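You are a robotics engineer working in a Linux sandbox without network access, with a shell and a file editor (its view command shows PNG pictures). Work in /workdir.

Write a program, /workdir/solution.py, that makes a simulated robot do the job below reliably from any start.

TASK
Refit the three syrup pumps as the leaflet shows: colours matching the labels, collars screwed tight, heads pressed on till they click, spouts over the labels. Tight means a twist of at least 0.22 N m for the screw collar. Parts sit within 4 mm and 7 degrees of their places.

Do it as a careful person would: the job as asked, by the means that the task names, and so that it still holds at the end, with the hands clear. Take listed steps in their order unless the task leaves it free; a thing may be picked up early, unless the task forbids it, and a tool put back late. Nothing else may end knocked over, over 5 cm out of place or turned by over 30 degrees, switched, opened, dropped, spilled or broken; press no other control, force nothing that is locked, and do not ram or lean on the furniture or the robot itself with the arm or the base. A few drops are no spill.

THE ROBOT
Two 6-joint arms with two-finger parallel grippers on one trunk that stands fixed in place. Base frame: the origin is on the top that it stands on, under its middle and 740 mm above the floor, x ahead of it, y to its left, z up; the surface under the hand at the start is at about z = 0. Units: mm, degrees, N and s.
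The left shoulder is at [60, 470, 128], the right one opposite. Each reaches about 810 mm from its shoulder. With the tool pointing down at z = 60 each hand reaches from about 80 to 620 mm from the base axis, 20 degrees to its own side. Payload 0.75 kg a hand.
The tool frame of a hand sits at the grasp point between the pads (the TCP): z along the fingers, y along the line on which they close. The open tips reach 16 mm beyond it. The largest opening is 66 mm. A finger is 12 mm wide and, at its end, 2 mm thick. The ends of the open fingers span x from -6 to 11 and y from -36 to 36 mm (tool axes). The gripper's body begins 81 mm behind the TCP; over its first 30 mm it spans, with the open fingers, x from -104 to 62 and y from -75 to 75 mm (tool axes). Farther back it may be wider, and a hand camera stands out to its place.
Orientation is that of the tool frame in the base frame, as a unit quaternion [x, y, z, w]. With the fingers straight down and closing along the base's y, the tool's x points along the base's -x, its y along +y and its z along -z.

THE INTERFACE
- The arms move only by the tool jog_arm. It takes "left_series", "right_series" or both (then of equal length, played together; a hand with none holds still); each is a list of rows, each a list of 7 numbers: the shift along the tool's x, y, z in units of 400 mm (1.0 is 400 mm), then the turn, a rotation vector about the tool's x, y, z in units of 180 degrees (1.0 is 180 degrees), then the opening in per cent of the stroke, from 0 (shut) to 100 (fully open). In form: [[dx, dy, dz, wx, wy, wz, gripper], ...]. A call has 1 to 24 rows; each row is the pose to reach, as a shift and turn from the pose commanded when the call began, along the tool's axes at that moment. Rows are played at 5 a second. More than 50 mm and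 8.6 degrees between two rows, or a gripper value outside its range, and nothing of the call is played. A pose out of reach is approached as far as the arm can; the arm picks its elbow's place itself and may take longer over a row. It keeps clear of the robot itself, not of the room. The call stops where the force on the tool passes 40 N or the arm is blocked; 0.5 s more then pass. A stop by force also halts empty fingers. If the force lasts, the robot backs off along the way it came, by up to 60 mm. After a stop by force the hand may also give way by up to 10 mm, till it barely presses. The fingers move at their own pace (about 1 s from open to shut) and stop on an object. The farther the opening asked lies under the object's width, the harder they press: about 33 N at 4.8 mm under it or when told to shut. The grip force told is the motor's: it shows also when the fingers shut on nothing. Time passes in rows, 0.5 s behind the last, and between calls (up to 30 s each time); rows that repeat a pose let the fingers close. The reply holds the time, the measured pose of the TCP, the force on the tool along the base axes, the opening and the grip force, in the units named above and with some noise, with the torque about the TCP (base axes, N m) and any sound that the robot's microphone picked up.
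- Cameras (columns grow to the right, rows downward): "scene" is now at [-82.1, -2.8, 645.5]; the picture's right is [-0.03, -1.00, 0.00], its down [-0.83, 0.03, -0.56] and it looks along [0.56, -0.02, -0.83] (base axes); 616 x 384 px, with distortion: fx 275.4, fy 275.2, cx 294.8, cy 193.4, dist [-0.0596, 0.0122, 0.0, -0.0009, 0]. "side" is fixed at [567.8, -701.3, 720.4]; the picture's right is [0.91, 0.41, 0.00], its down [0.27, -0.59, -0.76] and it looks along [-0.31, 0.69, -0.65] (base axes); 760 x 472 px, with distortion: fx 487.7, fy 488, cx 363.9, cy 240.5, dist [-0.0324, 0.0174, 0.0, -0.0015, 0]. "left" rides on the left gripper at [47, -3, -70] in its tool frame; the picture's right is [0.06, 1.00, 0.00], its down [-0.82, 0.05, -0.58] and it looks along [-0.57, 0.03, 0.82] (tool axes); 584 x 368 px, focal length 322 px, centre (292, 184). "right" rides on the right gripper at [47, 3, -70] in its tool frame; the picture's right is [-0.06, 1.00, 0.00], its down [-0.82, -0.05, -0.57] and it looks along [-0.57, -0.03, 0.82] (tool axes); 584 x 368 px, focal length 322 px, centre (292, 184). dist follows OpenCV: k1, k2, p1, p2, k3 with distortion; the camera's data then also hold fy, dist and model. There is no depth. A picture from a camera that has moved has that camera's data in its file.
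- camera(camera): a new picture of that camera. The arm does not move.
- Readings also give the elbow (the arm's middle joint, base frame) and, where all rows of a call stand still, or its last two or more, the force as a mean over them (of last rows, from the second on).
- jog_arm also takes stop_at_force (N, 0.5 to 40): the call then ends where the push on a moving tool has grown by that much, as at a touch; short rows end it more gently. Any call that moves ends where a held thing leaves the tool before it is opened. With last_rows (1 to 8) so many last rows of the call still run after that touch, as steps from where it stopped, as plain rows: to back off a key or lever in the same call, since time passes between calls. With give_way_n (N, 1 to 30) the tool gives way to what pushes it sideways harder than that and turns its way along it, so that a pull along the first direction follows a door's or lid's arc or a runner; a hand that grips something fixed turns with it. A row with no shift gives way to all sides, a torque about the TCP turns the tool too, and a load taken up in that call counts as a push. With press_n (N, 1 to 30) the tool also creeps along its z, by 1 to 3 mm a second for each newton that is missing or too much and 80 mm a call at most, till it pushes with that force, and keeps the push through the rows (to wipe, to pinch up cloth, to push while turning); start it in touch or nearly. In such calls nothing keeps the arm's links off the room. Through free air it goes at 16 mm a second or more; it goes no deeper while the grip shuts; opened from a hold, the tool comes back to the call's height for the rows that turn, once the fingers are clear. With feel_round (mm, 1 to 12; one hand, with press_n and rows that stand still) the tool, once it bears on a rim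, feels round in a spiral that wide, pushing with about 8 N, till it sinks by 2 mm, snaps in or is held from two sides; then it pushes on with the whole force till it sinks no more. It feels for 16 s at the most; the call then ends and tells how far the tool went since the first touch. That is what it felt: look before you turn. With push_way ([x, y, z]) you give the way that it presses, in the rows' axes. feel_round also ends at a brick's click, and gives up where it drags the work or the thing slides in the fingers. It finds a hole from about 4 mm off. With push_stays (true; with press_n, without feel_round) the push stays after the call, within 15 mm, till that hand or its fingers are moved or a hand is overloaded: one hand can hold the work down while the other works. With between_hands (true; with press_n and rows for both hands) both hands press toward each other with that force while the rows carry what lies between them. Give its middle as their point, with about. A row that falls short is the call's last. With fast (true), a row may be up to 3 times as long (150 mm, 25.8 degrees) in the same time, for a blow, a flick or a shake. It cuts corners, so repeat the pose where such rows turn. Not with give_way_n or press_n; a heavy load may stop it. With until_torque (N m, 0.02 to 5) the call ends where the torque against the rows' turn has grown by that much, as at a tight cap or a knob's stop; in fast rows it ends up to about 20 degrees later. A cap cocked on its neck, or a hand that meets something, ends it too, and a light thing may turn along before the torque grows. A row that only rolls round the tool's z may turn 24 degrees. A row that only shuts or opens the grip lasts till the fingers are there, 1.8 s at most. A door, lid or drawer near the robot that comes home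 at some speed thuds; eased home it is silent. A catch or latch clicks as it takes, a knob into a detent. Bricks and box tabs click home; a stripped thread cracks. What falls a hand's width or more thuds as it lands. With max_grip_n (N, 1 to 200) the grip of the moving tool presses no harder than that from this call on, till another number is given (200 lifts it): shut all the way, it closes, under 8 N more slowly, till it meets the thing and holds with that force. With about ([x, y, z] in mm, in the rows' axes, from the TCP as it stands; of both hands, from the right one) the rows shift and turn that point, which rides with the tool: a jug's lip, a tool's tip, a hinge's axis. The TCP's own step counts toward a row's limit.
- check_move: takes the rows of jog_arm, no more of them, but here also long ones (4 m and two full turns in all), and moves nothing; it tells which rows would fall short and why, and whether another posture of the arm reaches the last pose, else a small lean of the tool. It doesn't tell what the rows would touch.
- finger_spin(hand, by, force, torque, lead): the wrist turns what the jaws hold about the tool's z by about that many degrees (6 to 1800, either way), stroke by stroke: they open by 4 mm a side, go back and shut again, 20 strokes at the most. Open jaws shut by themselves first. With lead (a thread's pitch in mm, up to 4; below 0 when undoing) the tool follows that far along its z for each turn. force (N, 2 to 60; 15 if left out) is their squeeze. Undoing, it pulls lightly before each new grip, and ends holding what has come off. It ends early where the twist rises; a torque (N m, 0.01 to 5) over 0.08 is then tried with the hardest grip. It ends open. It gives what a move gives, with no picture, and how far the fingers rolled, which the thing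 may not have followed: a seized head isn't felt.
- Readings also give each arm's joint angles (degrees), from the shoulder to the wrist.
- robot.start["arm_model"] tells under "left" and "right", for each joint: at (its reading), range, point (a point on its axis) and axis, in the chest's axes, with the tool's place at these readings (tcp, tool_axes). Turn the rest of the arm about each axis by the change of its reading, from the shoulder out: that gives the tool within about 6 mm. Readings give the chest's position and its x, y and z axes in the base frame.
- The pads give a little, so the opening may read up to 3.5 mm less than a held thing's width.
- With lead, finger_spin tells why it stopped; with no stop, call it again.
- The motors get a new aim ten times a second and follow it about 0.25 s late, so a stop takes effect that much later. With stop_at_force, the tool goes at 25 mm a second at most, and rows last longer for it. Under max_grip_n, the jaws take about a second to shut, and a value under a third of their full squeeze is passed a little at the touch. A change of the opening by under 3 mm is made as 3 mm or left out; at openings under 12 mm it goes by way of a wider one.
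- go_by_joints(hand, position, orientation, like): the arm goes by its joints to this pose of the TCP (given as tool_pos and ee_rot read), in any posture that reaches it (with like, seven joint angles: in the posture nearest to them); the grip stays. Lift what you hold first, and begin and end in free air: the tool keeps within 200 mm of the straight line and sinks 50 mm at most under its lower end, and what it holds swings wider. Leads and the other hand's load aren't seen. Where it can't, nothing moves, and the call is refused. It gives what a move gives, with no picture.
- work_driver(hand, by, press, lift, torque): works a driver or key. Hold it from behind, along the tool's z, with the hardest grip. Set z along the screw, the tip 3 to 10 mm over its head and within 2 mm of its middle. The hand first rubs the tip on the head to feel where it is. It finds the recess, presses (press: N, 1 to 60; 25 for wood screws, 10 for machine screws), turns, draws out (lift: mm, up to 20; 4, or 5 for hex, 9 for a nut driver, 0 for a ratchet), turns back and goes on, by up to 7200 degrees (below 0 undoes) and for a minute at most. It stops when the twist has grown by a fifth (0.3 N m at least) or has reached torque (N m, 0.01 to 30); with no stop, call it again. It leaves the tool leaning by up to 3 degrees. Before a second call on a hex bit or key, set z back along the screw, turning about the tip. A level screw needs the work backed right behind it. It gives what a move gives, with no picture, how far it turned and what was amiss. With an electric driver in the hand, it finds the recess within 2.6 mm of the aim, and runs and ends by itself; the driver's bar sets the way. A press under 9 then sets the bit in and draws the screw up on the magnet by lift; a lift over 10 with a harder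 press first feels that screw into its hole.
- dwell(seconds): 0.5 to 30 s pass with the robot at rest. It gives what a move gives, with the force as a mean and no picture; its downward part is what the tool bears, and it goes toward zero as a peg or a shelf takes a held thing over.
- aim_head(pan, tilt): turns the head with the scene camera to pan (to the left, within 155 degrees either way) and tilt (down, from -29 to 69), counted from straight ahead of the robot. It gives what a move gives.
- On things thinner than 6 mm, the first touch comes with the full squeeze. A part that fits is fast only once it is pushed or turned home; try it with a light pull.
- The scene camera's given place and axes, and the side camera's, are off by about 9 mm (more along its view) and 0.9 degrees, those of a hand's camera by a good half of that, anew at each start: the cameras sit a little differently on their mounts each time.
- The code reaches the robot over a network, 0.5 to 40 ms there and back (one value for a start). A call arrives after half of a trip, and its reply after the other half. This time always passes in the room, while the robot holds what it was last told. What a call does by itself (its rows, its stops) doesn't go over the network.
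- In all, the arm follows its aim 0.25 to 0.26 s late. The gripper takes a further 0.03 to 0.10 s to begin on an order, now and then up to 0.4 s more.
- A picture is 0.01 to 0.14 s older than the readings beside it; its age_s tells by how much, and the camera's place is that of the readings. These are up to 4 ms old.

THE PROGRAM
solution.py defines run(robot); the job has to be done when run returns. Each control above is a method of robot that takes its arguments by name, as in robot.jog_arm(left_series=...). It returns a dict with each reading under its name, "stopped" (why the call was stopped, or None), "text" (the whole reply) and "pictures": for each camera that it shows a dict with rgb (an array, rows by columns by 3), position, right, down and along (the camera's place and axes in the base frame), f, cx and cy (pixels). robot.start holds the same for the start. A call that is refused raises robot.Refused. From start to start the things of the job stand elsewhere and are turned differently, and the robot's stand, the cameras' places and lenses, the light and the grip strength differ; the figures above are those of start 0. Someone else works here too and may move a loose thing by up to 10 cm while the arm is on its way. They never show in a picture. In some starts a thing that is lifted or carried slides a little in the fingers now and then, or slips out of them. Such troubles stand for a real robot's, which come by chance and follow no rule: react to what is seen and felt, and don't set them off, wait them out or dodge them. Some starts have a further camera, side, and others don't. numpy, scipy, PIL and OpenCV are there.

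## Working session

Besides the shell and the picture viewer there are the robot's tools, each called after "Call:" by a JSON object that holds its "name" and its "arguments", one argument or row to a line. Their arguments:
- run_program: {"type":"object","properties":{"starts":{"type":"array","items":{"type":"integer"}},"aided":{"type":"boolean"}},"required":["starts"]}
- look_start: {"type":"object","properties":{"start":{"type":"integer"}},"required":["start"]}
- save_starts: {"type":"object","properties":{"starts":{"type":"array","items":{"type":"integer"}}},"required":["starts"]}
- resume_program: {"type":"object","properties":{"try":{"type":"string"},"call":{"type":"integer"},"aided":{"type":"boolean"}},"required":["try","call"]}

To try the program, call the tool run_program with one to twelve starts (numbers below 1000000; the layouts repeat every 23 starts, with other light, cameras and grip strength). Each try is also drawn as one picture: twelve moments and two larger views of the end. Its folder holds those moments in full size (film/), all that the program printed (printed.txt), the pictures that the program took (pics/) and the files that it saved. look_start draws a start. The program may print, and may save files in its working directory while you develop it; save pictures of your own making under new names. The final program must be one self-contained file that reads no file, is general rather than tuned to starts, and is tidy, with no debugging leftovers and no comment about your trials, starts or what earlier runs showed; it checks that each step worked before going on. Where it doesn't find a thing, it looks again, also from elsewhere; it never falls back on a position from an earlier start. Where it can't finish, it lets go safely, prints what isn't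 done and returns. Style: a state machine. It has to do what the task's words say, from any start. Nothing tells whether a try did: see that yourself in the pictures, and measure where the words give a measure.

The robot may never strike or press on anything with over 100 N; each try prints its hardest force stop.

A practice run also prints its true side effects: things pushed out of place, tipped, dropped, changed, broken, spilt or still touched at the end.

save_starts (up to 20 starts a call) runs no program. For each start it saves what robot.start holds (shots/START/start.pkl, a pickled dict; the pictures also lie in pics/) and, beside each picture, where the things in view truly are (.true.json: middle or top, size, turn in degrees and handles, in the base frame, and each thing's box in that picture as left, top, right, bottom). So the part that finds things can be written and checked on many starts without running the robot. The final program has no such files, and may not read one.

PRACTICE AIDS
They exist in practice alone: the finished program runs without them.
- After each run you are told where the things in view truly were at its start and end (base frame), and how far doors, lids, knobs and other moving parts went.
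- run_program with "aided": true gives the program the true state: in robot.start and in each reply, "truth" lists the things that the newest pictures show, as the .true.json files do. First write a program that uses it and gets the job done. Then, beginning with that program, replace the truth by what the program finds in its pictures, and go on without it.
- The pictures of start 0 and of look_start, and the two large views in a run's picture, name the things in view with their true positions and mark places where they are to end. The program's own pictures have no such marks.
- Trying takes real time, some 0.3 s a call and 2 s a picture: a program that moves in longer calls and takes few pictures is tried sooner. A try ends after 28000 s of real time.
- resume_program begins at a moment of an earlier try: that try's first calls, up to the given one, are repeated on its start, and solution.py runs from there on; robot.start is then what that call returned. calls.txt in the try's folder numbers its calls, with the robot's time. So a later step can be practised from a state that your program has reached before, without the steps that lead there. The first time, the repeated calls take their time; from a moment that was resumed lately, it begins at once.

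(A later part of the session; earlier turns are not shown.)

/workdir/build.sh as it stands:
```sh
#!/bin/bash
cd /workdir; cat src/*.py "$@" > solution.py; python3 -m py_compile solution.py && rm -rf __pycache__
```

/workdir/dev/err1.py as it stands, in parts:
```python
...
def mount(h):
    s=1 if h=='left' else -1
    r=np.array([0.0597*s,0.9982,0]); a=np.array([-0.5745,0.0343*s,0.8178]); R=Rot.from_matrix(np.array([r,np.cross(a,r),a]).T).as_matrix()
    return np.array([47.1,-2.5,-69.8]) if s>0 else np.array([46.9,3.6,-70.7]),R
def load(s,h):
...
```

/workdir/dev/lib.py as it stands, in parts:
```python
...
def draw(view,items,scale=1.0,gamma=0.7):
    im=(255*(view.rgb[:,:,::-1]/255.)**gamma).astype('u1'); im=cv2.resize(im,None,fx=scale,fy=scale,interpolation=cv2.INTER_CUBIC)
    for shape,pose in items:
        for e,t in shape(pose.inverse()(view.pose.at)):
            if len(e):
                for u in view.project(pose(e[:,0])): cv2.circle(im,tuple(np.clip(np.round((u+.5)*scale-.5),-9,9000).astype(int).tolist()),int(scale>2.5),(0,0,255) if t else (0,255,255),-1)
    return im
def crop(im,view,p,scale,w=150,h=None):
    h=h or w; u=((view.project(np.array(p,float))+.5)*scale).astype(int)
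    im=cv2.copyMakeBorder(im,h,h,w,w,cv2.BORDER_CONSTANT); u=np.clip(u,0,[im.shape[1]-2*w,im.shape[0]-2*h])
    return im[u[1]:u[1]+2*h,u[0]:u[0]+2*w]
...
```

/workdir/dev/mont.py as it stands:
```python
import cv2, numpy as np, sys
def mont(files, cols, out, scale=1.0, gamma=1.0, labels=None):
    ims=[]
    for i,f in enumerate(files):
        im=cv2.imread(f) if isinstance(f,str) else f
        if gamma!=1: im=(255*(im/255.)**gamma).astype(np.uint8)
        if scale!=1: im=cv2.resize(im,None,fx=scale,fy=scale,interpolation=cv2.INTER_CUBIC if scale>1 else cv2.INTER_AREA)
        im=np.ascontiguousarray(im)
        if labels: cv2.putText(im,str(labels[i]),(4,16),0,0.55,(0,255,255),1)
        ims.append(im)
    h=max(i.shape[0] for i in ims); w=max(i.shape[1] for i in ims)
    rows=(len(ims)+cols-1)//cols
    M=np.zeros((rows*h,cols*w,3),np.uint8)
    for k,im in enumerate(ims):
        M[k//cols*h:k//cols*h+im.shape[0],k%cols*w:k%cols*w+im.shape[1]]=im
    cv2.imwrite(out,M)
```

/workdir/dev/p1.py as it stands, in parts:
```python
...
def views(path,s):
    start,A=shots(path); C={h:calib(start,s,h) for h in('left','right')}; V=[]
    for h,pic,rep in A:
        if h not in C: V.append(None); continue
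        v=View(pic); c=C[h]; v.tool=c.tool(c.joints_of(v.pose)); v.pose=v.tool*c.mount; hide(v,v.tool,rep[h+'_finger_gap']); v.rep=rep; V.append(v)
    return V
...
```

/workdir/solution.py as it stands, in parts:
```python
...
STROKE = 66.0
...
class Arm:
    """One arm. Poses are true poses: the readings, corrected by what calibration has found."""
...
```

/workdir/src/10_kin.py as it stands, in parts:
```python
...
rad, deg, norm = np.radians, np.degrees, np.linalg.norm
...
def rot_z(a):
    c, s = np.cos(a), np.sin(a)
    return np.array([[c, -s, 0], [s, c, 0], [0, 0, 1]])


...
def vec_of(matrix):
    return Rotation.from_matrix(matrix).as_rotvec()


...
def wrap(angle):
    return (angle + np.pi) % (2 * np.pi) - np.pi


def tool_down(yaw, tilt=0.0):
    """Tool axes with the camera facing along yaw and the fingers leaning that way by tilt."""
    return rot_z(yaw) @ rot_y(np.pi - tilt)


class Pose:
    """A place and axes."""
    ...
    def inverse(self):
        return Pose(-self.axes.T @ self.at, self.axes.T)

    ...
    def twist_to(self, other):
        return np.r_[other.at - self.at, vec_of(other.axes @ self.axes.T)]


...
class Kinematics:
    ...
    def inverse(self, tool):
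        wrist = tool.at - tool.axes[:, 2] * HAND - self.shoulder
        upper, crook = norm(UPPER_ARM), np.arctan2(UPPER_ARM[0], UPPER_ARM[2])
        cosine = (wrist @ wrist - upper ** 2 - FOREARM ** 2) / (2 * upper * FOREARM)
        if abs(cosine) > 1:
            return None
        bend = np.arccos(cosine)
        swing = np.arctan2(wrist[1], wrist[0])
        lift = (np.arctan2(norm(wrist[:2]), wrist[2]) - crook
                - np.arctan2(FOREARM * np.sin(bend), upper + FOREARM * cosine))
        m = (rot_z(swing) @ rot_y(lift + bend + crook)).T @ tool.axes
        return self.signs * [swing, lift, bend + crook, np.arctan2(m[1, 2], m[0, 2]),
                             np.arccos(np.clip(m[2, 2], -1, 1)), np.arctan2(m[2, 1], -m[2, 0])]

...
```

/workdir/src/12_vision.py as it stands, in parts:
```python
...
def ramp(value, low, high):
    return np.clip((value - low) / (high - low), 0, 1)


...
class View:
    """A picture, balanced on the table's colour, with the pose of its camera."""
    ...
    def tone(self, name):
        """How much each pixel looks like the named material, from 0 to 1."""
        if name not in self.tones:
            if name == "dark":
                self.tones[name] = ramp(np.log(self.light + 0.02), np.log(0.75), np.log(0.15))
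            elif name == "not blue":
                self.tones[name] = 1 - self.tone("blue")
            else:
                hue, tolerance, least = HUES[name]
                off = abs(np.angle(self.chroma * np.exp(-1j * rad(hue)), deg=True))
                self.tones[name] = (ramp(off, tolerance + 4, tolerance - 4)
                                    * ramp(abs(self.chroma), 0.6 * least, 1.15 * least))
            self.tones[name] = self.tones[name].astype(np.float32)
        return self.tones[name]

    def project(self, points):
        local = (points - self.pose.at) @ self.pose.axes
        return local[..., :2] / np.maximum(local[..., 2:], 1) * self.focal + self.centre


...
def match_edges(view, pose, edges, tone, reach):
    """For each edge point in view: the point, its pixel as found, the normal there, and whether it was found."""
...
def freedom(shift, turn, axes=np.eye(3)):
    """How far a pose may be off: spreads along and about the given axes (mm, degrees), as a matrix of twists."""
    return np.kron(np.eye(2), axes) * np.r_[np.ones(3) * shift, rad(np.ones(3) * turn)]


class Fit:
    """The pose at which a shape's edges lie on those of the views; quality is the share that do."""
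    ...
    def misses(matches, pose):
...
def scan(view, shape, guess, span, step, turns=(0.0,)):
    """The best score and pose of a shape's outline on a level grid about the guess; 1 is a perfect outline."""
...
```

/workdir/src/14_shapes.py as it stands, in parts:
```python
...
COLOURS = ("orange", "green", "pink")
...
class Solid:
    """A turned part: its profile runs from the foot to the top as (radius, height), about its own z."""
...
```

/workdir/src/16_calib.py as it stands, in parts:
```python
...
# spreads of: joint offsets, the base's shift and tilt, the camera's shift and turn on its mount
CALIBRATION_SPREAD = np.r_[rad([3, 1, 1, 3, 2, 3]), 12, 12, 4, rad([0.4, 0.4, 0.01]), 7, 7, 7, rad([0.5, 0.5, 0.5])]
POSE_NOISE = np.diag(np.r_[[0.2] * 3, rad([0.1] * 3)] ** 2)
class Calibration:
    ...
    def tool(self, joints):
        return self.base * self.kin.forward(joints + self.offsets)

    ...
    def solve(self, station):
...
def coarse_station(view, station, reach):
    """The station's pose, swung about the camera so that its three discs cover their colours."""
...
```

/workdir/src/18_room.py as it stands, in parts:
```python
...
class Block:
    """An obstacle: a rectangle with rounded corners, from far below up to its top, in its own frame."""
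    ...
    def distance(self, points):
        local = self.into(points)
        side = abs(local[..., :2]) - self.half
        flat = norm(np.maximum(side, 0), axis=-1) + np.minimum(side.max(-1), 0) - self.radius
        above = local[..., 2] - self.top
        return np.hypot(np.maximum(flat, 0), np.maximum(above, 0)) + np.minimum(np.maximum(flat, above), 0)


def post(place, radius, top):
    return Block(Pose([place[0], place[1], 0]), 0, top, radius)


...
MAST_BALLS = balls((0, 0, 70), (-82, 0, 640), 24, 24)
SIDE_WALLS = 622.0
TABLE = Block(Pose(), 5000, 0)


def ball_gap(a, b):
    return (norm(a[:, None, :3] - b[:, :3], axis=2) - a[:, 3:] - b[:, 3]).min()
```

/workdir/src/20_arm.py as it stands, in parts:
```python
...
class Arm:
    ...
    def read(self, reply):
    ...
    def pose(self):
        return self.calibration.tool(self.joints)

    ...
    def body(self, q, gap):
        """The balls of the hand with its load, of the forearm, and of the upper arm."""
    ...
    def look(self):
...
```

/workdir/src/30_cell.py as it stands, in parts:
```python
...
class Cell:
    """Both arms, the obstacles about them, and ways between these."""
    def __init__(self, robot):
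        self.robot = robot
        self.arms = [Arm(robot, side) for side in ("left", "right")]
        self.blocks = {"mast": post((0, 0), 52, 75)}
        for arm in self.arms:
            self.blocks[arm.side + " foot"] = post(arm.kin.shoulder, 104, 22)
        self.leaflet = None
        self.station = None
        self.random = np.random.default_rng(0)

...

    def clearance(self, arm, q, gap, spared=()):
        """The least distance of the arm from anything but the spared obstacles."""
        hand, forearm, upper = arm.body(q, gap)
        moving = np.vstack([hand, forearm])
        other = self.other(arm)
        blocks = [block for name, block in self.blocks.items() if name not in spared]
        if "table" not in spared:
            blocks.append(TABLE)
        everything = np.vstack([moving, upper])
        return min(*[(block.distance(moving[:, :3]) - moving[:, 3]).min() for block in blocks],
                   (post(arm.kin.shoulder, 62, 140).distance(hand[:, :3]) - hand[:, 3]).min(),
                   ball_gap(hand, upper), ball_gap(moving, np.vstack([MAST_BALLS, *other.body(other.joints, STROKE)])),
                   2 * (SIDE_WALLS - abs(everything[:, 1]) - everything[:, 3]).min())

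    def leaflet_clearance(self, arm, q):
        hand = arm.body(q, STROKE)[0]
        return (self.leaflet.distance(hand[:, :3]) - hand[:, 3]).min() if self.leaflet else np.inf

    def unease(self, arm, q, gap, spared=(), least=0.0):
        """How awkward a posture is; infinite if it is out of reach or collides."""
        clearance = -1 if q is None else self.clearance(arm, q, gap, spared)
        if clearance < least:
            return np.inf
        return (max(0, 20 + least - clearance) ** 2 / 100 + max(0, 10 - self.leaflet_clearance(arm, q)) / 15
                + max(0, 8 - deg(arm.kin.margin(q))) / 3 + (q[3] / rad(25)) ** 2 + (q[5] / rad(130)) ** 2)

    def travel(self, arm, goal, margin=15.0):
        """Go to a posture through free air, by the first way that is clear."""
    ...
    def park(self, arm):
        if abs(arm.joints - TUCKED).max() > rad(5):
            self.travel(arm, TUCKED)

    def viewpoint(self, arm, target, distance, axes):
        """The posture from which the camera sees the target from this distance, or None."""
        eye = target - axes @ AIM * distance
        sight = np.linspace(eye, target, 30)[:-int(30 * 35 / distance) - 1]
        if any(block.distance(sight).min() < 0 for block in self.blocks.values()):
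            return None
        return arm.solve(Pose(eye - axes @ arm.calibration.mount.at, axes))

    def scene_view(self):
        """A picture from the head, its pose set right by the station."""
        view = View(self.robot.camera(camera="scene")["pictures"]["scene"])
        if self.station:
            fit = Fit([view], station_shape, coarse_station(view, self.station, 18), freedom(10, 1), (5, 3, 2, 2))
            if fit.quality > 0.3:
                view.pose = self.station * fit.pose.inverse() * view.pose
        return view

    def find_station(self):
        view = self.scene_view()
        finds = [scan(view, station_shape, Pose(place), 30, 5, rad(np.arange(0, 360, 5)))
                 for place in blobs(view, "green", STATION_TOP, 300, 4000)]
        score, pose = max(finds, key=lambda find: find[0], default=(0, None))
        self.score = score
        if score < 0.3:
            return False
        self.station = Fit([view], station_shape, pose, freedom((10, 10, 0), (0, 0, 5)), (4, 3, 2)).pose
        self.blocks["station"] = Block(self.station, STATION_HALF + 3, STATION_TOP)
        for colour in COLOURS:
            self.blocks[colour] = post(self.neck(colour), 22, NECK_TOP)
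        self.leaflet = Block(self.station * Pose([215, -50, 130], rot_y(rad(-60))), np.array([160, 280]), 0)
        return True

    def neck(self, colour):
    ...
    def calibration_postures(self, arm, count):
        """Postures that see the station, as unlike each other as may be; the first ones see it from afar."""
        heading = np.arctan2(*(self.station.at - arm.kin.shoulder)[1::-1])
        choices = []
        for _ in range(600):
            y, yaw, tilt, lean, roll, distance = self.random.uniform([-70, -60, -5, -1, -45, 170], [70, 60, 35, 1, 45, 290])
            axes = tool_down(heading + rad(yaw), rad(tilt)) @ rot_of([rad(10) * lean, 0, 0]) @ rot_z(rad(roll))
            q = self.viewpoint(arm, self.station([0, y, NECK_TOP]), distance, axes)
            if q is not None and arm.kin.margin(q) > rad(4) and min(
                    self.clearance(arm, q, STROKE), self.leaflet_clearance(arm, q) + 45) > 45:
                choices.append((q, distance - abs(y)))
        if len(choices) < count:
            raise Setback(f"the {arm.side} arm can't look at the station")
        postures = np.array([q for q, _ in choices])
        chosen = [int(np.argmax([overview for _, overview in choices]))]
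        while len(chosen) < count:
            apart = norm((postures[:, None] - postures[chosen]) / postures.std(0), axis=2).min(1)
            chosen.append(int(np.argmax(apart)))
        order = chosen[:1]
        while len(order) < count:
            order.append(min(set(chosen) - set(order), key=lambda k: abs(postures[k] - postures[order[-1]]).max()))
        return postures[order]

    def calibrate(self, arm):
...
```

```bash
cd /workdir; python3 - <<'E'
s=open('src/30_cell.py').read()
s=s.replace("        self.score = score\n","")
s=s.replace('''        self.station = Fit([view], station_shape, pose, freedom((10, 10, 0), (0, 0, 5)), (4, 3, 2)).pose
        self.blocks''','''        self.set_station(Fit([view], station_shape, pose, freedom((10, 10, 0), (0, 0, 5)), (4, 3, 2)).pose)
        return True

    def set_station(self, pose):
        self.station = pose
        self.blocks''').replace('''np.array([160, 280]), 0)
        return True
''','''np.array([160, 280]), 0)
''')
s+='''
    def anchor(self):
        """Put the station where the two calibrated arms say that it stands, in the base frame."""
        seen = [arm.calibration.base(arm.kin.shoulder) for arm in self.arms]
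        true = [arm.kin.shoulder for arm in self.arms]
        turn = rot_z(wrap(bearing(true[0] - true[1]) - bearing(seen[0] - seen[1])))
        self.set_station(Pose((np.mean(true, 0) - turn @ np.mean(seen, 0)) * [1, 1, 0], turn) * self.station)
        return [arm.calibration.solve(self.station) for arm in self.arms]
'''
s=s.replace("np.arctan2(*(self.station.at - arm.kin.shoulder)[1::-1])","bearing(self.station.at - arm.kin.shoulder)")
s=s.replace("coarse_station(view, self.station, 18)","coarse_station(view, self.station, 20)")
open('src/30_cell.py','w').write(s)
k=open('src/10_kin.py').read()
k=k.replace('def tool_down','''def bearing(way):
    return np.arctan2(way[1], way[0])


def tool_down''').replace("swing = np.arctan2(wrist[1], wrist[0])","swing = bearing(wrist)")
open('src/10_kin.py','w').write(k)
c=open('src/16_calib.py').read().replace("12, 12, 4, rad","20, 20, 4, rad"); open('src/16_calib.py','w').write(c)
E
cat > dev/logger.py <<'E'
import pickle, time, os, traceback
np.set_printoptions(precision=2,suppress=True,linewidth=200)
class Logged:
    """dev only: logs the calls; pickles as nothing"""
    def __init__(s,r):
        s.r=r; s.start=r.start; s.Refused=r.Refused; s.log=[]; s.t0=time.time(); s.n=0; s.views=[]
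    def __getattr__(s,n):
        if n.startswith('__'): raise AttributeError(n)
        def f(**kw):
            rep=getattr(s.r,n)(**kw); s.n+=1; s.last=rep if n!='camera' else s.__dict__.get('last')
            s.log.append((s.n,n,kw,{k:v for k,v in rep.items() if k!='pictures'})); return rep
        return f
    def __reduce__(s): return (type(None),())
    def save(s):
        pickle.dump(s.log,open('log.pkl','wb')); pickle.dump(s.views,open('views.pkl','wb')); print('calls',s.n,'real %.0f'%(time.time()-s.t0),'sim',s.last.get('time'))
_look=Arm.look
def _logged_look(self,tag=''):
    v=_look(self); self.robot.views.append(dict(n=self.robot.n,side=self.side,rgb=v.rgb,pose=(v.pose.at,v.pose.axes),tool=(v.tool.at,v.tool.axes),gap=self.gap,tag=tag)); return v
Arm.look=_logged_look
import io
class _P(pickle.Pickler):
    def persistent_id(s,o):
        if isinstance(o,Logged): return 'ROBOT'
        if isinstance(o,type) and globals().get(o.__name__) is o and o.__module__==Arm.__module__: return 'G:'+o.__name__
        if isinstance(o,View): return 'NONE'
        if type(o).__name__ in('Solid','Kind','Spring','Boxes','function'):
            for k,v in globals().items():
                if v is o: return 'G:'+k
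class _U(pickle.Unpickler):
    def persistent_load(s,p): return s.robot if p=='ROBOT' else None if p=='NONE' else globals()[p[2:]]
def keep(obj,robot,name=''):
    with open(f'state{robot.n}.pkl','wb') as f: _P(f).dump(obj)
    if name: print('kept',name,'at call',robot.n)
def restore(robot,run,n):
    u=_U(open(f'/workdir/runs/{run}/state{n}.pkl','rb')); u.robot=robot; robot.n=n; return u.load()
E
cat > dev/t3.py <<'E'
def run(robot):
    robot=Logged(robot)
    try:
        c=Cell(robot)
        for a in c.arms: c.park(a)
        print(c.find_station(),c.station.at)
        for a in c.arms:
            print(c.calibrate(a),len(a.calibration.sightings),a.calibration.fingers is not None); c.park(a)
        print(c.anchor(),c.station.at,deg(vec_of(c.station.axes)))
        for a in c.arms: print(deg(a.calibration.offsets),(a.calibration.x*CALIBRATION_SPREAD)[6:9],a.calibration.mount.at)
        c.scene_view()
        keep(c,robot,'calibrated')
        c.blocks['stand']=Block(Pose([424,305,0],rot_z(rad(-59))),np.array([95,43]),120)
        c.blocks['board']=Block(Pose([96,171,0],rot_z(rad(-97))),np.array([90,55]),57)
        L,R=c.arms
        for a,tag,P,ds,tl in ((L,'stand',(424,305,60),(260,),(0,30)),(L,'board',(96,171,13),(220,),(0,)),(L,'spring',(126,167,33),(130,),(0,30)),(L,'plunger',(66,175,35),(130,),(0,30)),(R,'collar',(187,-302,18),(135,),(0,35)),(R,'head',(303,-320,12),(135,),(0,35))):
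            sb=c.blocks.pop('stand'); bb=c.blocks.pop('board'); Q=[]
            for d in ds:
              for t in tl:
                for y in range(-180,180,60): Q.append(c.viewpoint(a,np.array(P,float),d,tool_down(rad(y),rad(t))))
            c.blocks['stand']=sb; c.blocks['board']=bb
            Q=[q for q in Q if c.unease(a,q,66,least=8)<8]; Q.sort(key=lambda q:q[5]); print(tag,len(Q))
            for q in Q: c.travel(a,q); a.look(tag)
        for a in c.arms: c.park(a)
    except Exception: traceback.print_exc()
    finally: robot.save()
E
./build.sh dev/logger.py dev/t3.py
```

```text
(no output)
```

Call:
{"name": "run_program", "arguments": {
  "starts": [0]
}}

```text
start 0: the program ran to its end; ended at 262 s after 169 calls; force stops 0; side effects: none; picture: runs/010_start0/film.png
truly, at the start (base frame, mm): pump barrel middle [393.0, 357.0, 66.0], turned -59.0 degrees; pump spring middle [133.0, 227.0, 33.0], turned -97.0 degrees; orange plunger middle [66.0, 175.0, 31.0], turned -97.0 degrees; pump barrel middle [424.0, 305.0, 66.0], turned -59.0 degrees; pump spring middle [126.0, 167.0, 33.0], turned -97.0 degrees; green plunger middle [59.0, 115.0, 31.0], turned -97.0 degrees; pump barrel middle [454.0, 253.0, 66.0], turned -59.0 degrees; pump spring middle [119.0, 108.0, 33.0], turned -97.0 degrees; pink plunger middle [73.0, 234.0, 31.0], turned -97.0 degrees; screw collar middle [218.0, -183.0, 18.0], turned 90.0 degrees; orange pump head middle [386.0, -273.0, 12.0], turned -115.0 degrees; screw collar middle [187.0, -302.0, 18.0], turned 107.0 degrees; green pump head middle [351.0, -123.0, 12.0], turned -85.0 degrees; screw collar middle [199.0, -422.0, 18.0], turned 125.0 degrees; pink pump head middle [287.0, -328.0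, 12.0], turned -61.0 degrees; drying stand middle [424.0, 305.0, 50.0], turned -59.0 degrees
truly, at the end (base frame, mm): pump barrel middle [393.0, 357.0, 66.0], turned -59.0 degrees; pump spring middle [133.0, 227.0, 33.0], turned -97.0 degrees; orange plunger middle [66.0, 175.0, 31.0], turned -97.0 degrees; pump barrel middle [424.0, 305.0, 66.0], turned -59.0 degrees; pump spring middle [126.0, 167.0, 33.0], turned -97.0 degrees; green plunger middle [59.0, 115.0, 31.0], turned -97.0 degrees; pump barrel middle [454.0, 253.0, 66.0], turned -59.0 degrees; pump spring middle [119.0, 108.0, 33.0], turned -97.0 degrees; pink plunger middle [73.0, 234.0, 31.0], turned -97.0 degrees; screw collar middle [218.0, -183.0, 18.0], turned 90.0 degrees; orange pump head middle [386.0, -273.0, 12.0], turned -115.0 degrees; screw collar middle [187.0, -302.0, 18.0], turned 107.0 degrees; green pump head middle [351.0, -123.0, 12.0], turned -85.0 degrees; screw collar middle [199.0, -422.0, 18.0], turned 125.0 degrees; pink pump head middle [287.0, -328.0, 12.0], turned -61.0 degrees; drying stand middle [424.0, 305.0, 50.0], turned -59.0 degrees
True [223.63   6.56   0.  ]
0.7616983457913981 14 True
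0.8424971539234298 14 True
[np.float64(0.7592069353118335), np.float64(0.8405835572709353)] [233.99  -0.03   0.  ] [0.  0.  0.4]
[-1.3  -0.11 -0.56  2.9   2.01  1.44] [-0.01  0.84 -1.39] [ 46.95   2.93 -63.07]
[ 0.94 -0.16 -0.07 -1.48 -0.71 -0.55] [-0.02 -0.84 -1.  ] [ 50.27   1.69 -72.63]
kept calibrated at call 64
stand 10
board 6
spring 5
plunger 6
collar 9
head 12
calls 169 real 104 sim 262.1
```

```bash
cd /workdir/dev; cat >> lib.py <<'E'
def load_views(run,tag=None):
    out=[]
    for d in pickle.load(open(f'/workdir/runs/{run}/views.pkl','rb')):
        if tag is not None and d['tag']!=tag: continue
        at,ax=d['pose']; v=View(dict(rgb=d['rgb'],position=at,right=ax[:,0],down=ax[:,1],along=ax[:,2],f=322.5,cx=292,cy=184))
        v.tool=Pose(*d['tool']); v.gap=d['gap']; v.n=d['n']; v.tag=d['tag']; v.side=d['side']
        for sg in(1,-1): cv2.fillConvexPoly(v.clear,cv2.convexHull(np.round(v.project(v.tool((FINGER_HULL+[0,v.gap/2,0])*[1,sg,1]))).astype(np.int32)),0)
        out.append(v)
    return out
E
python3 - <<'E'
from lib import *
V=load_views('010_start0')
S=[v for v in V if v.tag=='stand']; B=[v for v in V if v.tag=='board']
mont([draw(v,[]) for v in S[::2][:4]+B[::3]],3,'m1.png')
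mont([crop(draw(v,[],3,.6),v,[126,167,33],3,150,200) for v in V if v.tag=='spring']+[crop(draw(v,[],3,.6),v,[66,175,35],3,150,200) for v in V if v.tag=='plunger'],6,'m2.png')
E
```

```text
(no output)
```

View /workdir/dev/m1.png

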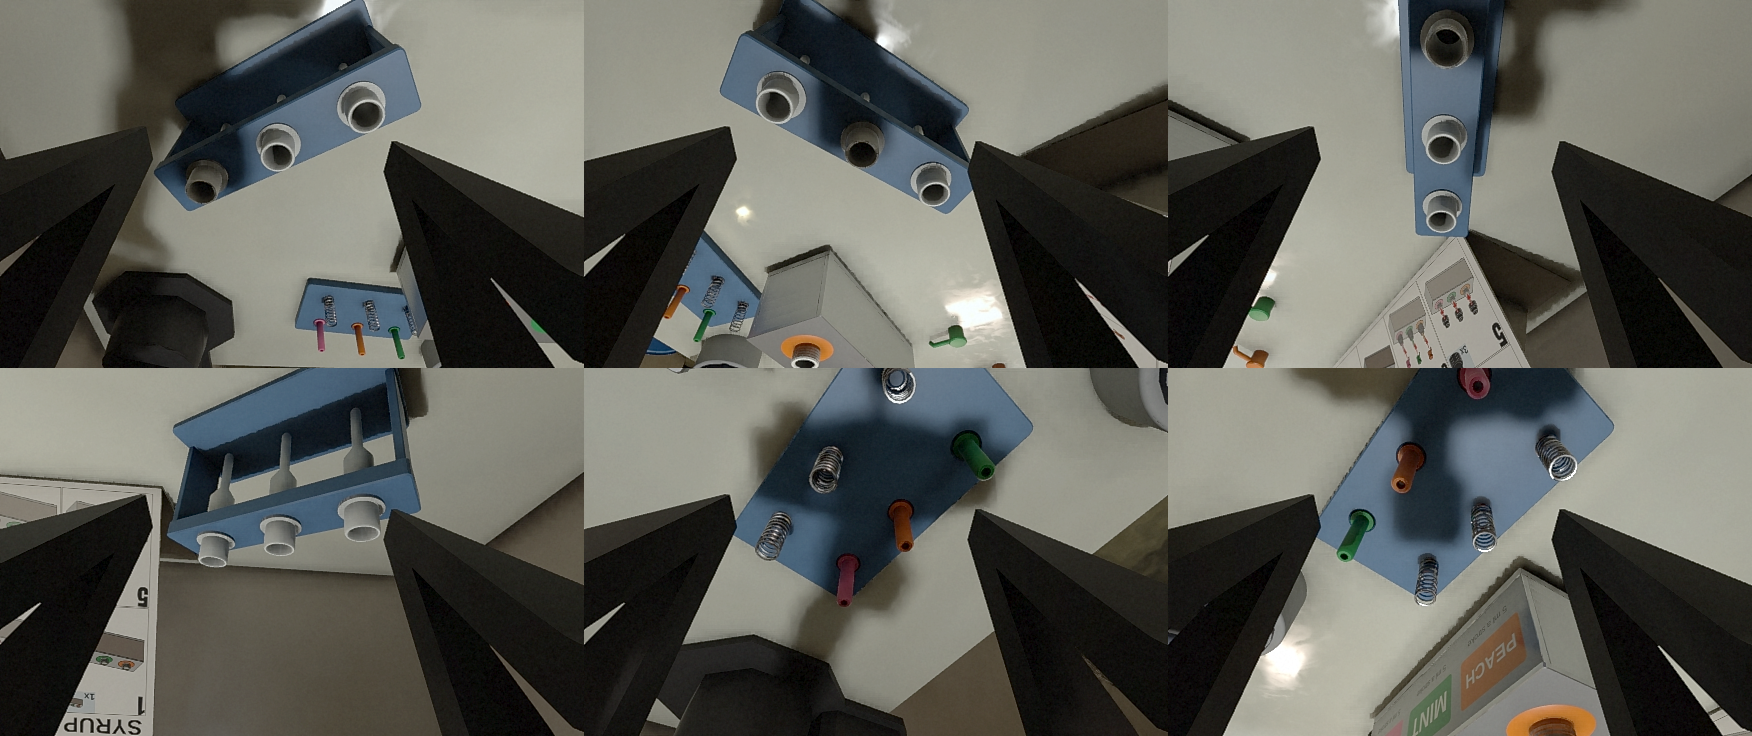

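View /workdir/dev/m2.png

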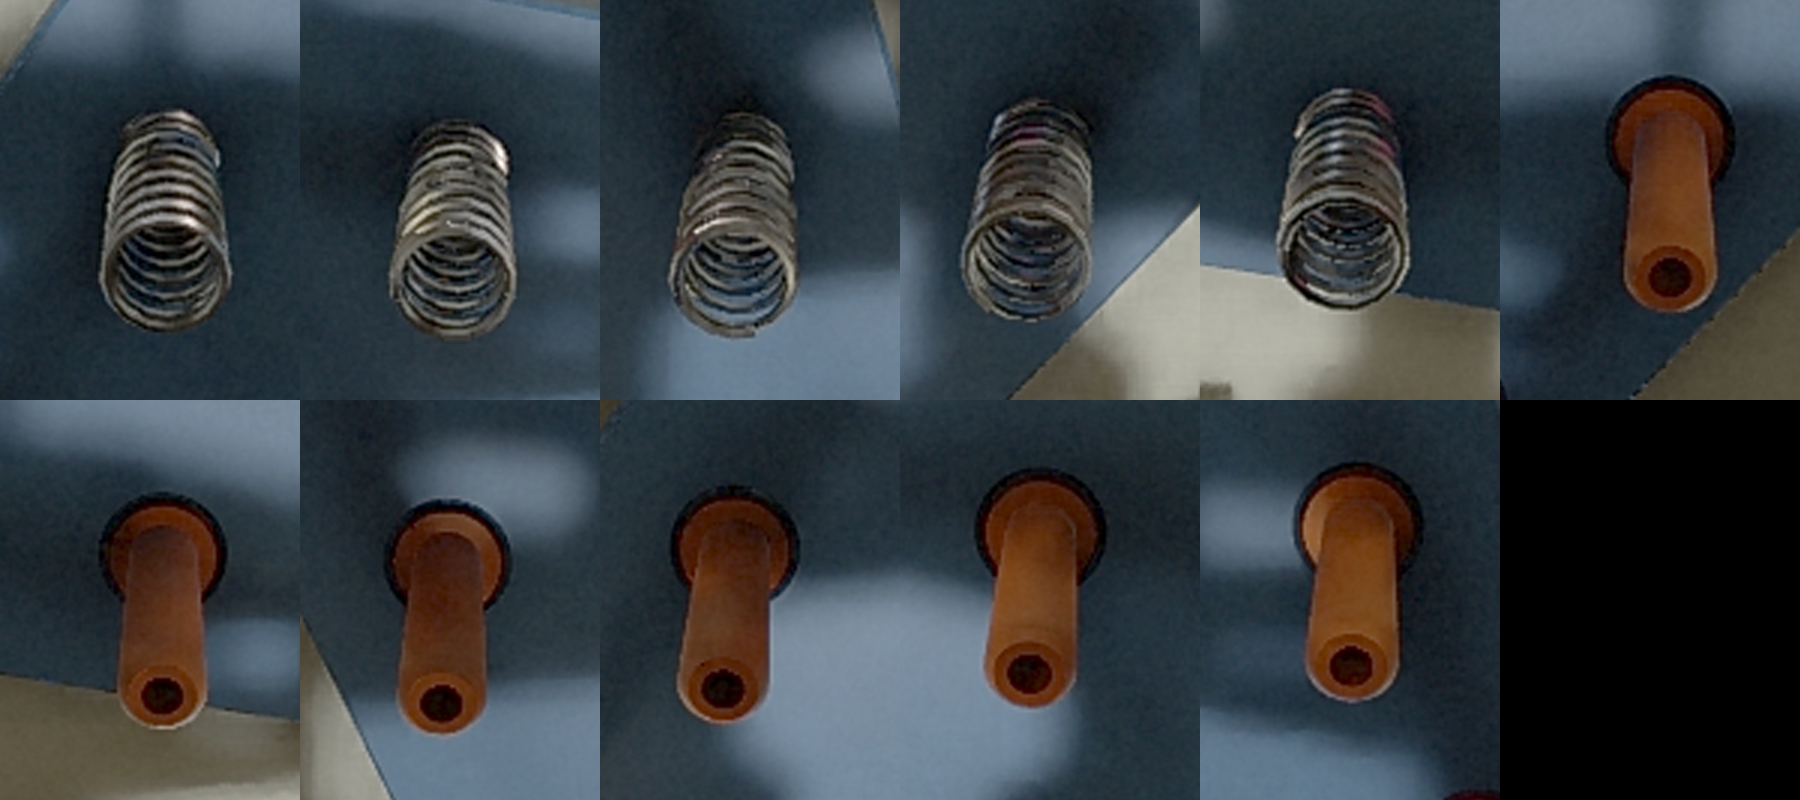

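```bash
cd /workdir; python3 - <<'E'
s=open('src/30_cell.py').read()
a=s.index('    def clearance('); b=s.index('    def leaflet_clearance')
s=s[:a]+'''    def clearances(self, arm, q, gap, spared=()):
        """The arm's distance from each thing but the spared obstacles."""
        hand, forearm, upper = arm.body(q, gap)
        moving = np.vstack([hand, forearm])
        other = self.other(arm)
        everything = np.vstack([moving, upper])
        return np.array([(block.distance(moving[:, :3]) - moving[:, 3]).min()
                         for name, block in self.blocks.items() if name not in spared] + [
            (post(arm.kin.shoulder, 62, 140).distance(hand[:, :3]) - hand[:, 3]).min(), ball_gap(hand, upper),
            ball_gap(moving, np.vstack([MAST_BALLS, *other.body(other.joints, STROKE)])),
            2 * (SIDE_WALLS - abs(everything[:, 1]) - everything[:, 3]).min()])

    def clearance(self, arm, q, gap):
        return self.clearances(arm, q, gap).min()

'''+s[b:]
s=s.replace('''        clearance = -1 if q is None else self.clearance(arm, q, gap, spared)
        if clearance < least:
            return np.inf
        return (max(0, 20 + least - clearance) ** 2 / 100 + max''','''        clearances = -1 if q is None else self.clearances(arm, q, gap, spared) - least
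        if np.min(clearances) < 0:
            return np.inf
        return (np.sum(np.maximum(0, 20 - clearances) ** 2) / 100 + max''')
s=s.replace('self.blocks = {"mast"','self.blocks = {"table": Block(Pose(), 5000, 0), "mast"')
open('src/30_cell.py','w').write(s)
s=open('src/18_room.py').read().replace("TABLE = Block(Pose(), 5000, 0)\n",""); open('src/18_room.py','w').write(s)
s=open('src/12_vision.py').read()
s=s.replace('''            elif name == "not blue":''','''            elif name == "wire":
                grey = self.shade.mean(2)
                ridges = abs(cv2.Laplacian(grey, -1)) / (cv2.GaussianBlur(grey, (0, 0), 3) + 0.2)
                self.tones[name] = ramp(cv2.GaussianBlur(ridges, (0, 0), 1.2), 0.012, 0.045)
            elif name == "not blue":''')
open('src/12_vision.py','w').write(s)
E
cat >> src/14_shapes.py <<'E'


BARREL = Solid([(3.5, 0), (3.5, 35), (10, 48), (10, 88), (15, 88), (15, 90.5), (10.7, 90.5), (10.7, 108)], "not blue", [9.3])
SPRING = Solid([(7, 0), (7, 40)], "wire")
PLUNGERS = {c: Solid([(8, 0), (8, 10), (4.5, 10), (4.5, 51), (3.5, 52)], c, [2]) for c in COLOURS}
COLLAR = Solid([(21, 0), (21, 18), (14, 22), (14, 36)], "dark", [5.5])
HEADS = {c: Solid([(12, 0), (12, 18), (14.5, 20), (14.5, 24)], c, [],
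                  [((12, 0, 16), (42, 0, 16), 3.5), ((42, 0, 16), (50, 0, 10), 3.5)]) for c in COLOURS}
E
cd dev; python3 - <<'E'
from lib import *
V=load_views('010_start0','spring'); ims=[];im2=[]
for v in V:
    s,p=scan(v,SPRING,Pose([126,167,13]),12,1.5); f=Fit([v],SPRING,p,freedom((3,3,.3),0),(3,2,2)); print(s,p.at,f.quality,f.pose.at)
    ims.append(crop(draw(v,[(SPRING,f.pose)],3,.6),v,[126,167,33],3,150,200))
    v.rgb=np.dstack([v.tone('wire')*255]*3).astype('u1'); im2.append(crop(draw(v,[],3,1),v,[126,167,33],3,150,200))
mont(ims+im2,5,'m1.png')
for v in load_views('010_start0','plunger'):
    s,p=scan(v,PLUNGERS['orange'],Pose([66,175,5]),12,1.5); f=Fit([v],PLUNGERS['orange'],p,freedom((3,3,.3),0),(3,2,2)); print(s,p.at,f.quality,f.pose.at)
E
```

```text
0.4672723134358724 [127.5 161.   13. ] 0.1919191919191919 [127.57 161.05  13.  ]
0.5312184043552565 [124.5 164.   13. ] 0.24 [123.92 164.8   12.97]
0.48221757676866317 [127.5 171.5  13. ] 0.31 [127.49 171.29  13.04]
0.5429921468098958 [121.5 171.5  13. ] 0.25252525252525254 [121.7  170.91  12.97]
0.4504746331108941 [124.5 164.   13. ] 0.1414141414141414 [124.18 164.77  13.01]
0.7261844048133264 [ 63. 175.   5.] 0.4731182795698925 [ 63.3  174.48   5.08]
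0.77605467576247 [ 63.  173.5   5. ] 0.46808510638297873 [ 64.13 173.4    5.24]
0.7789341188826651 [ 63. 172.   5.] 0.3617021276595745 [ 63.49 172.41   5.14]
0.7177919241098257 [ 64.5 172.    5. ] 0.4521276595744681 [ 64.27 172.69   5.23]
0.7748662163229549 [ 66.  173.5   5. ] 0.4117647058823529 [ 65.54 173.59   5.15]
0.7203859916100135 [ 64.5 173.5   5. ] 0.4095744680851064 [ 64.43 173.33   5.3 ]
```

View /workdir/dev/m1.png

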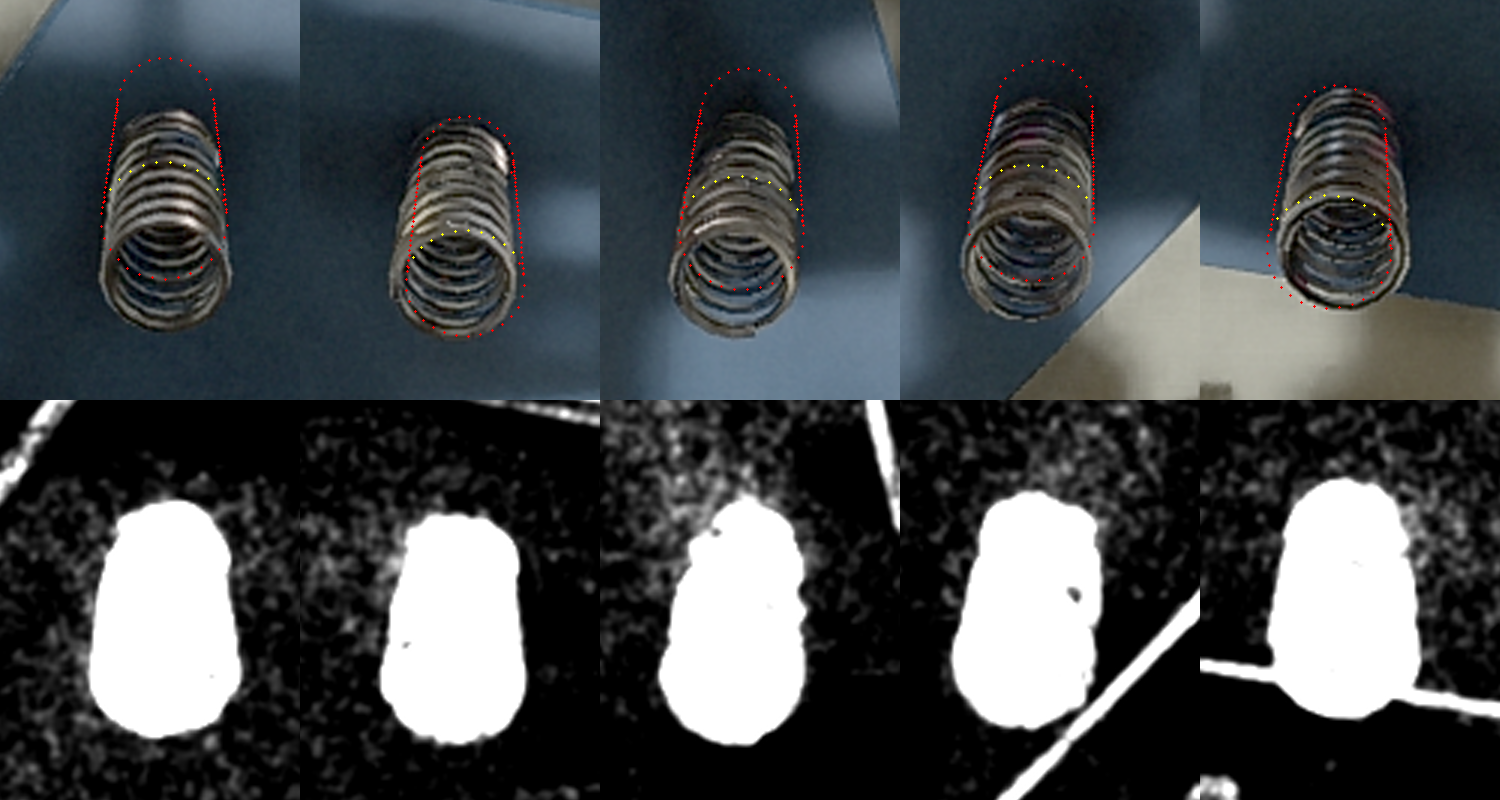

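```bash
cd /workdir/dev; cat > pf.py <<'E'
from lib import *
from scipy.spatial import cKDTree
def profile_fit(sets,make,p0,sig,own=0.3,iters=4,turn=0.15):
    """sets: list of (views, pose, spread). shared params p, per-set pose, per-view small camera shift"""
    p=np.array(p0,float); sig=np.array(sig,float); poses=[s[1] for s in sets]
    for it in range(iters):
        reach=4 if it==0 else 2.5
        sh=make(p); H=np.diag(1/sig**2); b=(p-p0)/sig**2; Q=[]; Z=[]
        for k,(V,_,spread) in enumerate(sets):
            poses[k]=Fit(V,sh,poses[k],spread,(5,3,2)).pose
            Hs=np.zeros((len(p)+6,)*2); bs=np.zeros(len(p)+6)
            for v in V:
                f=Fit([v],sh,poses[k],freedom(own,turn),(3,2)); Q.append(f.quality); eye=f.pose.inverse()(v.pose.at)
                M=[(v,*match_edges(v,f.pose,e,t,reach)) for e,t in sh(eye)]
                r,J=Fit.misses(M,f.pose); pts=np.vstack([m[1][m[4]] for m in M]); ac=np.vstack([m[3][m[4]] for m in M]); u=v.project(f.pose(pts))
                Jp=[]
                for i in range(len(p)):
                    d=np.zeros(len(p)); d[i]=0.05; E=np.vstack([e for e,t in make(p+d)(eye)])
                    dist,j=cKDTree(E[:,0]).query(pts); off=pts-E[j,0]; near=E[j,0]+E[j,1]*np.sum(off*E[j,1],1)[:,None]
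                    Jp.append(np.where(norm(near-pts,axis=1)<0.2,np.sum((v.project(f.pose(near))-u)*ac,1)/0.05,0))
                S=freedom(own,turn); x0=np.linalg.solve(S,poses[k].twist_to(f.pose))
                A=np.c_[np.array(Jp).T,J@spread,J@S]; w=1/(1+(r/.6)**2)
                HH=A.T@(A*w[:,None]); bb=A.T@(w*r); HH[-6:,-6:]+=np.eye(6); bb[-6:]+=x0
                K=HH[:-6,-6:]@np.linalg.inv(HH[-6:,-6:]); Hs+=HH[:-6,:-6]-K@HH[-6:,:-6]; bs+=bb[:-6]-K@bb[-6:]
            Hs[-6:,-6:]+=np.eye(6); K=Hs[:-6,-6:]@np.linalg.inv(Hs[-6:,-6:]); H+=Hs[:-6,:-6]-K@Hs[-6:,:-6]; b+=bs[:-6]-K@bs[-6:]
        p-=np.linalg.solve(H,b)
    print('p',p,'\nsd',np.sqrt(np.diag(np.linalg.inv(H))),'quality',np.mean(Q))
    for ps in poses: print('  pose',ps.at,deg(vec_of(ps.axes)))
    return p,poses
def sheet(V,sh,pose,out,h=20,cols=6,w=150,hh=200,sc=3):
    mont([crop(draw(v,[(sh,Fit([v],sh,pose,freedom(.5,.1),(3,2)).pose)],sc,.55),v,pose([0,0,h]),sc,w,hh) for v in V],cols,out)
E
python3 - <<'E'
from pf import *
V=load_views('010_start0','plunger'); F=freedom((3,3,3),(1,1,0))
mk=lambda p:Solid([(p[0],p[1]),(p[2],p[1]),(p[2],p[3]),(p[4],52)],'orange',[p[5]])
p,ps=profile_fit([(V,Pose([64.3,173.5,5]),F)],mk,[8,10,4.5,51,3.5,2],[1,3,1,1,1,1])
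sheet(V,mk(p),ps[0],'m1.png',30)
V=load_views('010_start0','collar')
mk=lambda p:Solid([(p[0],0),(p[0],p[1]),(p[2],p[3]),(p[2],p[4]),(p[5],36)],'dark',[p[6]])
p,ps=profile_fit([(V,Pose([187,-302,0]),F)],mk,[20.7,19,14,20,35,13.5,5.5],[1,3,1,3,1,1,1])
sheet(V,mk(p),ps[0],'m2.png',18,5,180,200)
V=load_views('010_start0','head')
mk=lambda p:Solid([(p[0],0),(p[0],p[1]),(p[2],p[3]),(p[4],24)],'pink',[],[((12,0,p[5]),(p[6],0,p[7]),p[8]),((p[6],0,p[7]),(p[9],0,p[10]),p[8])])
p,ps=profile_fit([(V,Pose([303,-320,0],rot_z(rad(-151))),freedom(3,(1,1,5)))],mk,[12,18,14.4,22,13,16,42,16,3.4,50,10],[1,3,1,3,1,3,3,3,1,2,3],iters=6)
sheet(V,mk(p),ps[0],'m3.png',12,6,160,220,2.5)
E
python3 -c "
from mont import *
import numpy as np
ims=[cv2.imread(f'm{i}.png') for i in (1,2,3)]; w=max(i.shape[1] for i in ims)
cv2.imwrite('m1.png',np.vstack([cv2.copyMakeBorder(i,0,0,0,w-i.shape[1],0) for i in ims]))"
```

```text
p [ 8.05  9.23  5.18 49.32  3.95  2.31] 
sd [0.05 0.24 0.03 0.15 0.04 0.04] quality 0.7693065894678798
  pose [ 64.16 173.01   6.56] [-0.14  0.14 -0.  ]
p [20.6  19.5  14.28 20.54 34.98 13.49  6.03] 
sd [0.03 0.07 0.04 0.09 0.07 0.03 0.03] quality 0.646418099049792
  pose [ 188.48 -302.66   -0.2 ] [-0.39  0.11  0.  ]
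p [12.48 18.4  14.45 22.43 12.98 16.51 41.67 15.53  3.43 48.75  7.5 ] 
sd [0.03 0.14 0.03 0.05 0.03 0.1  0.18 0.12 0.02 1.6  1.8 ] quality 0.7766125189647334
  pose [ 303.9  -318.81    0.73] [  -0.25   -0.09 -150.51]
```

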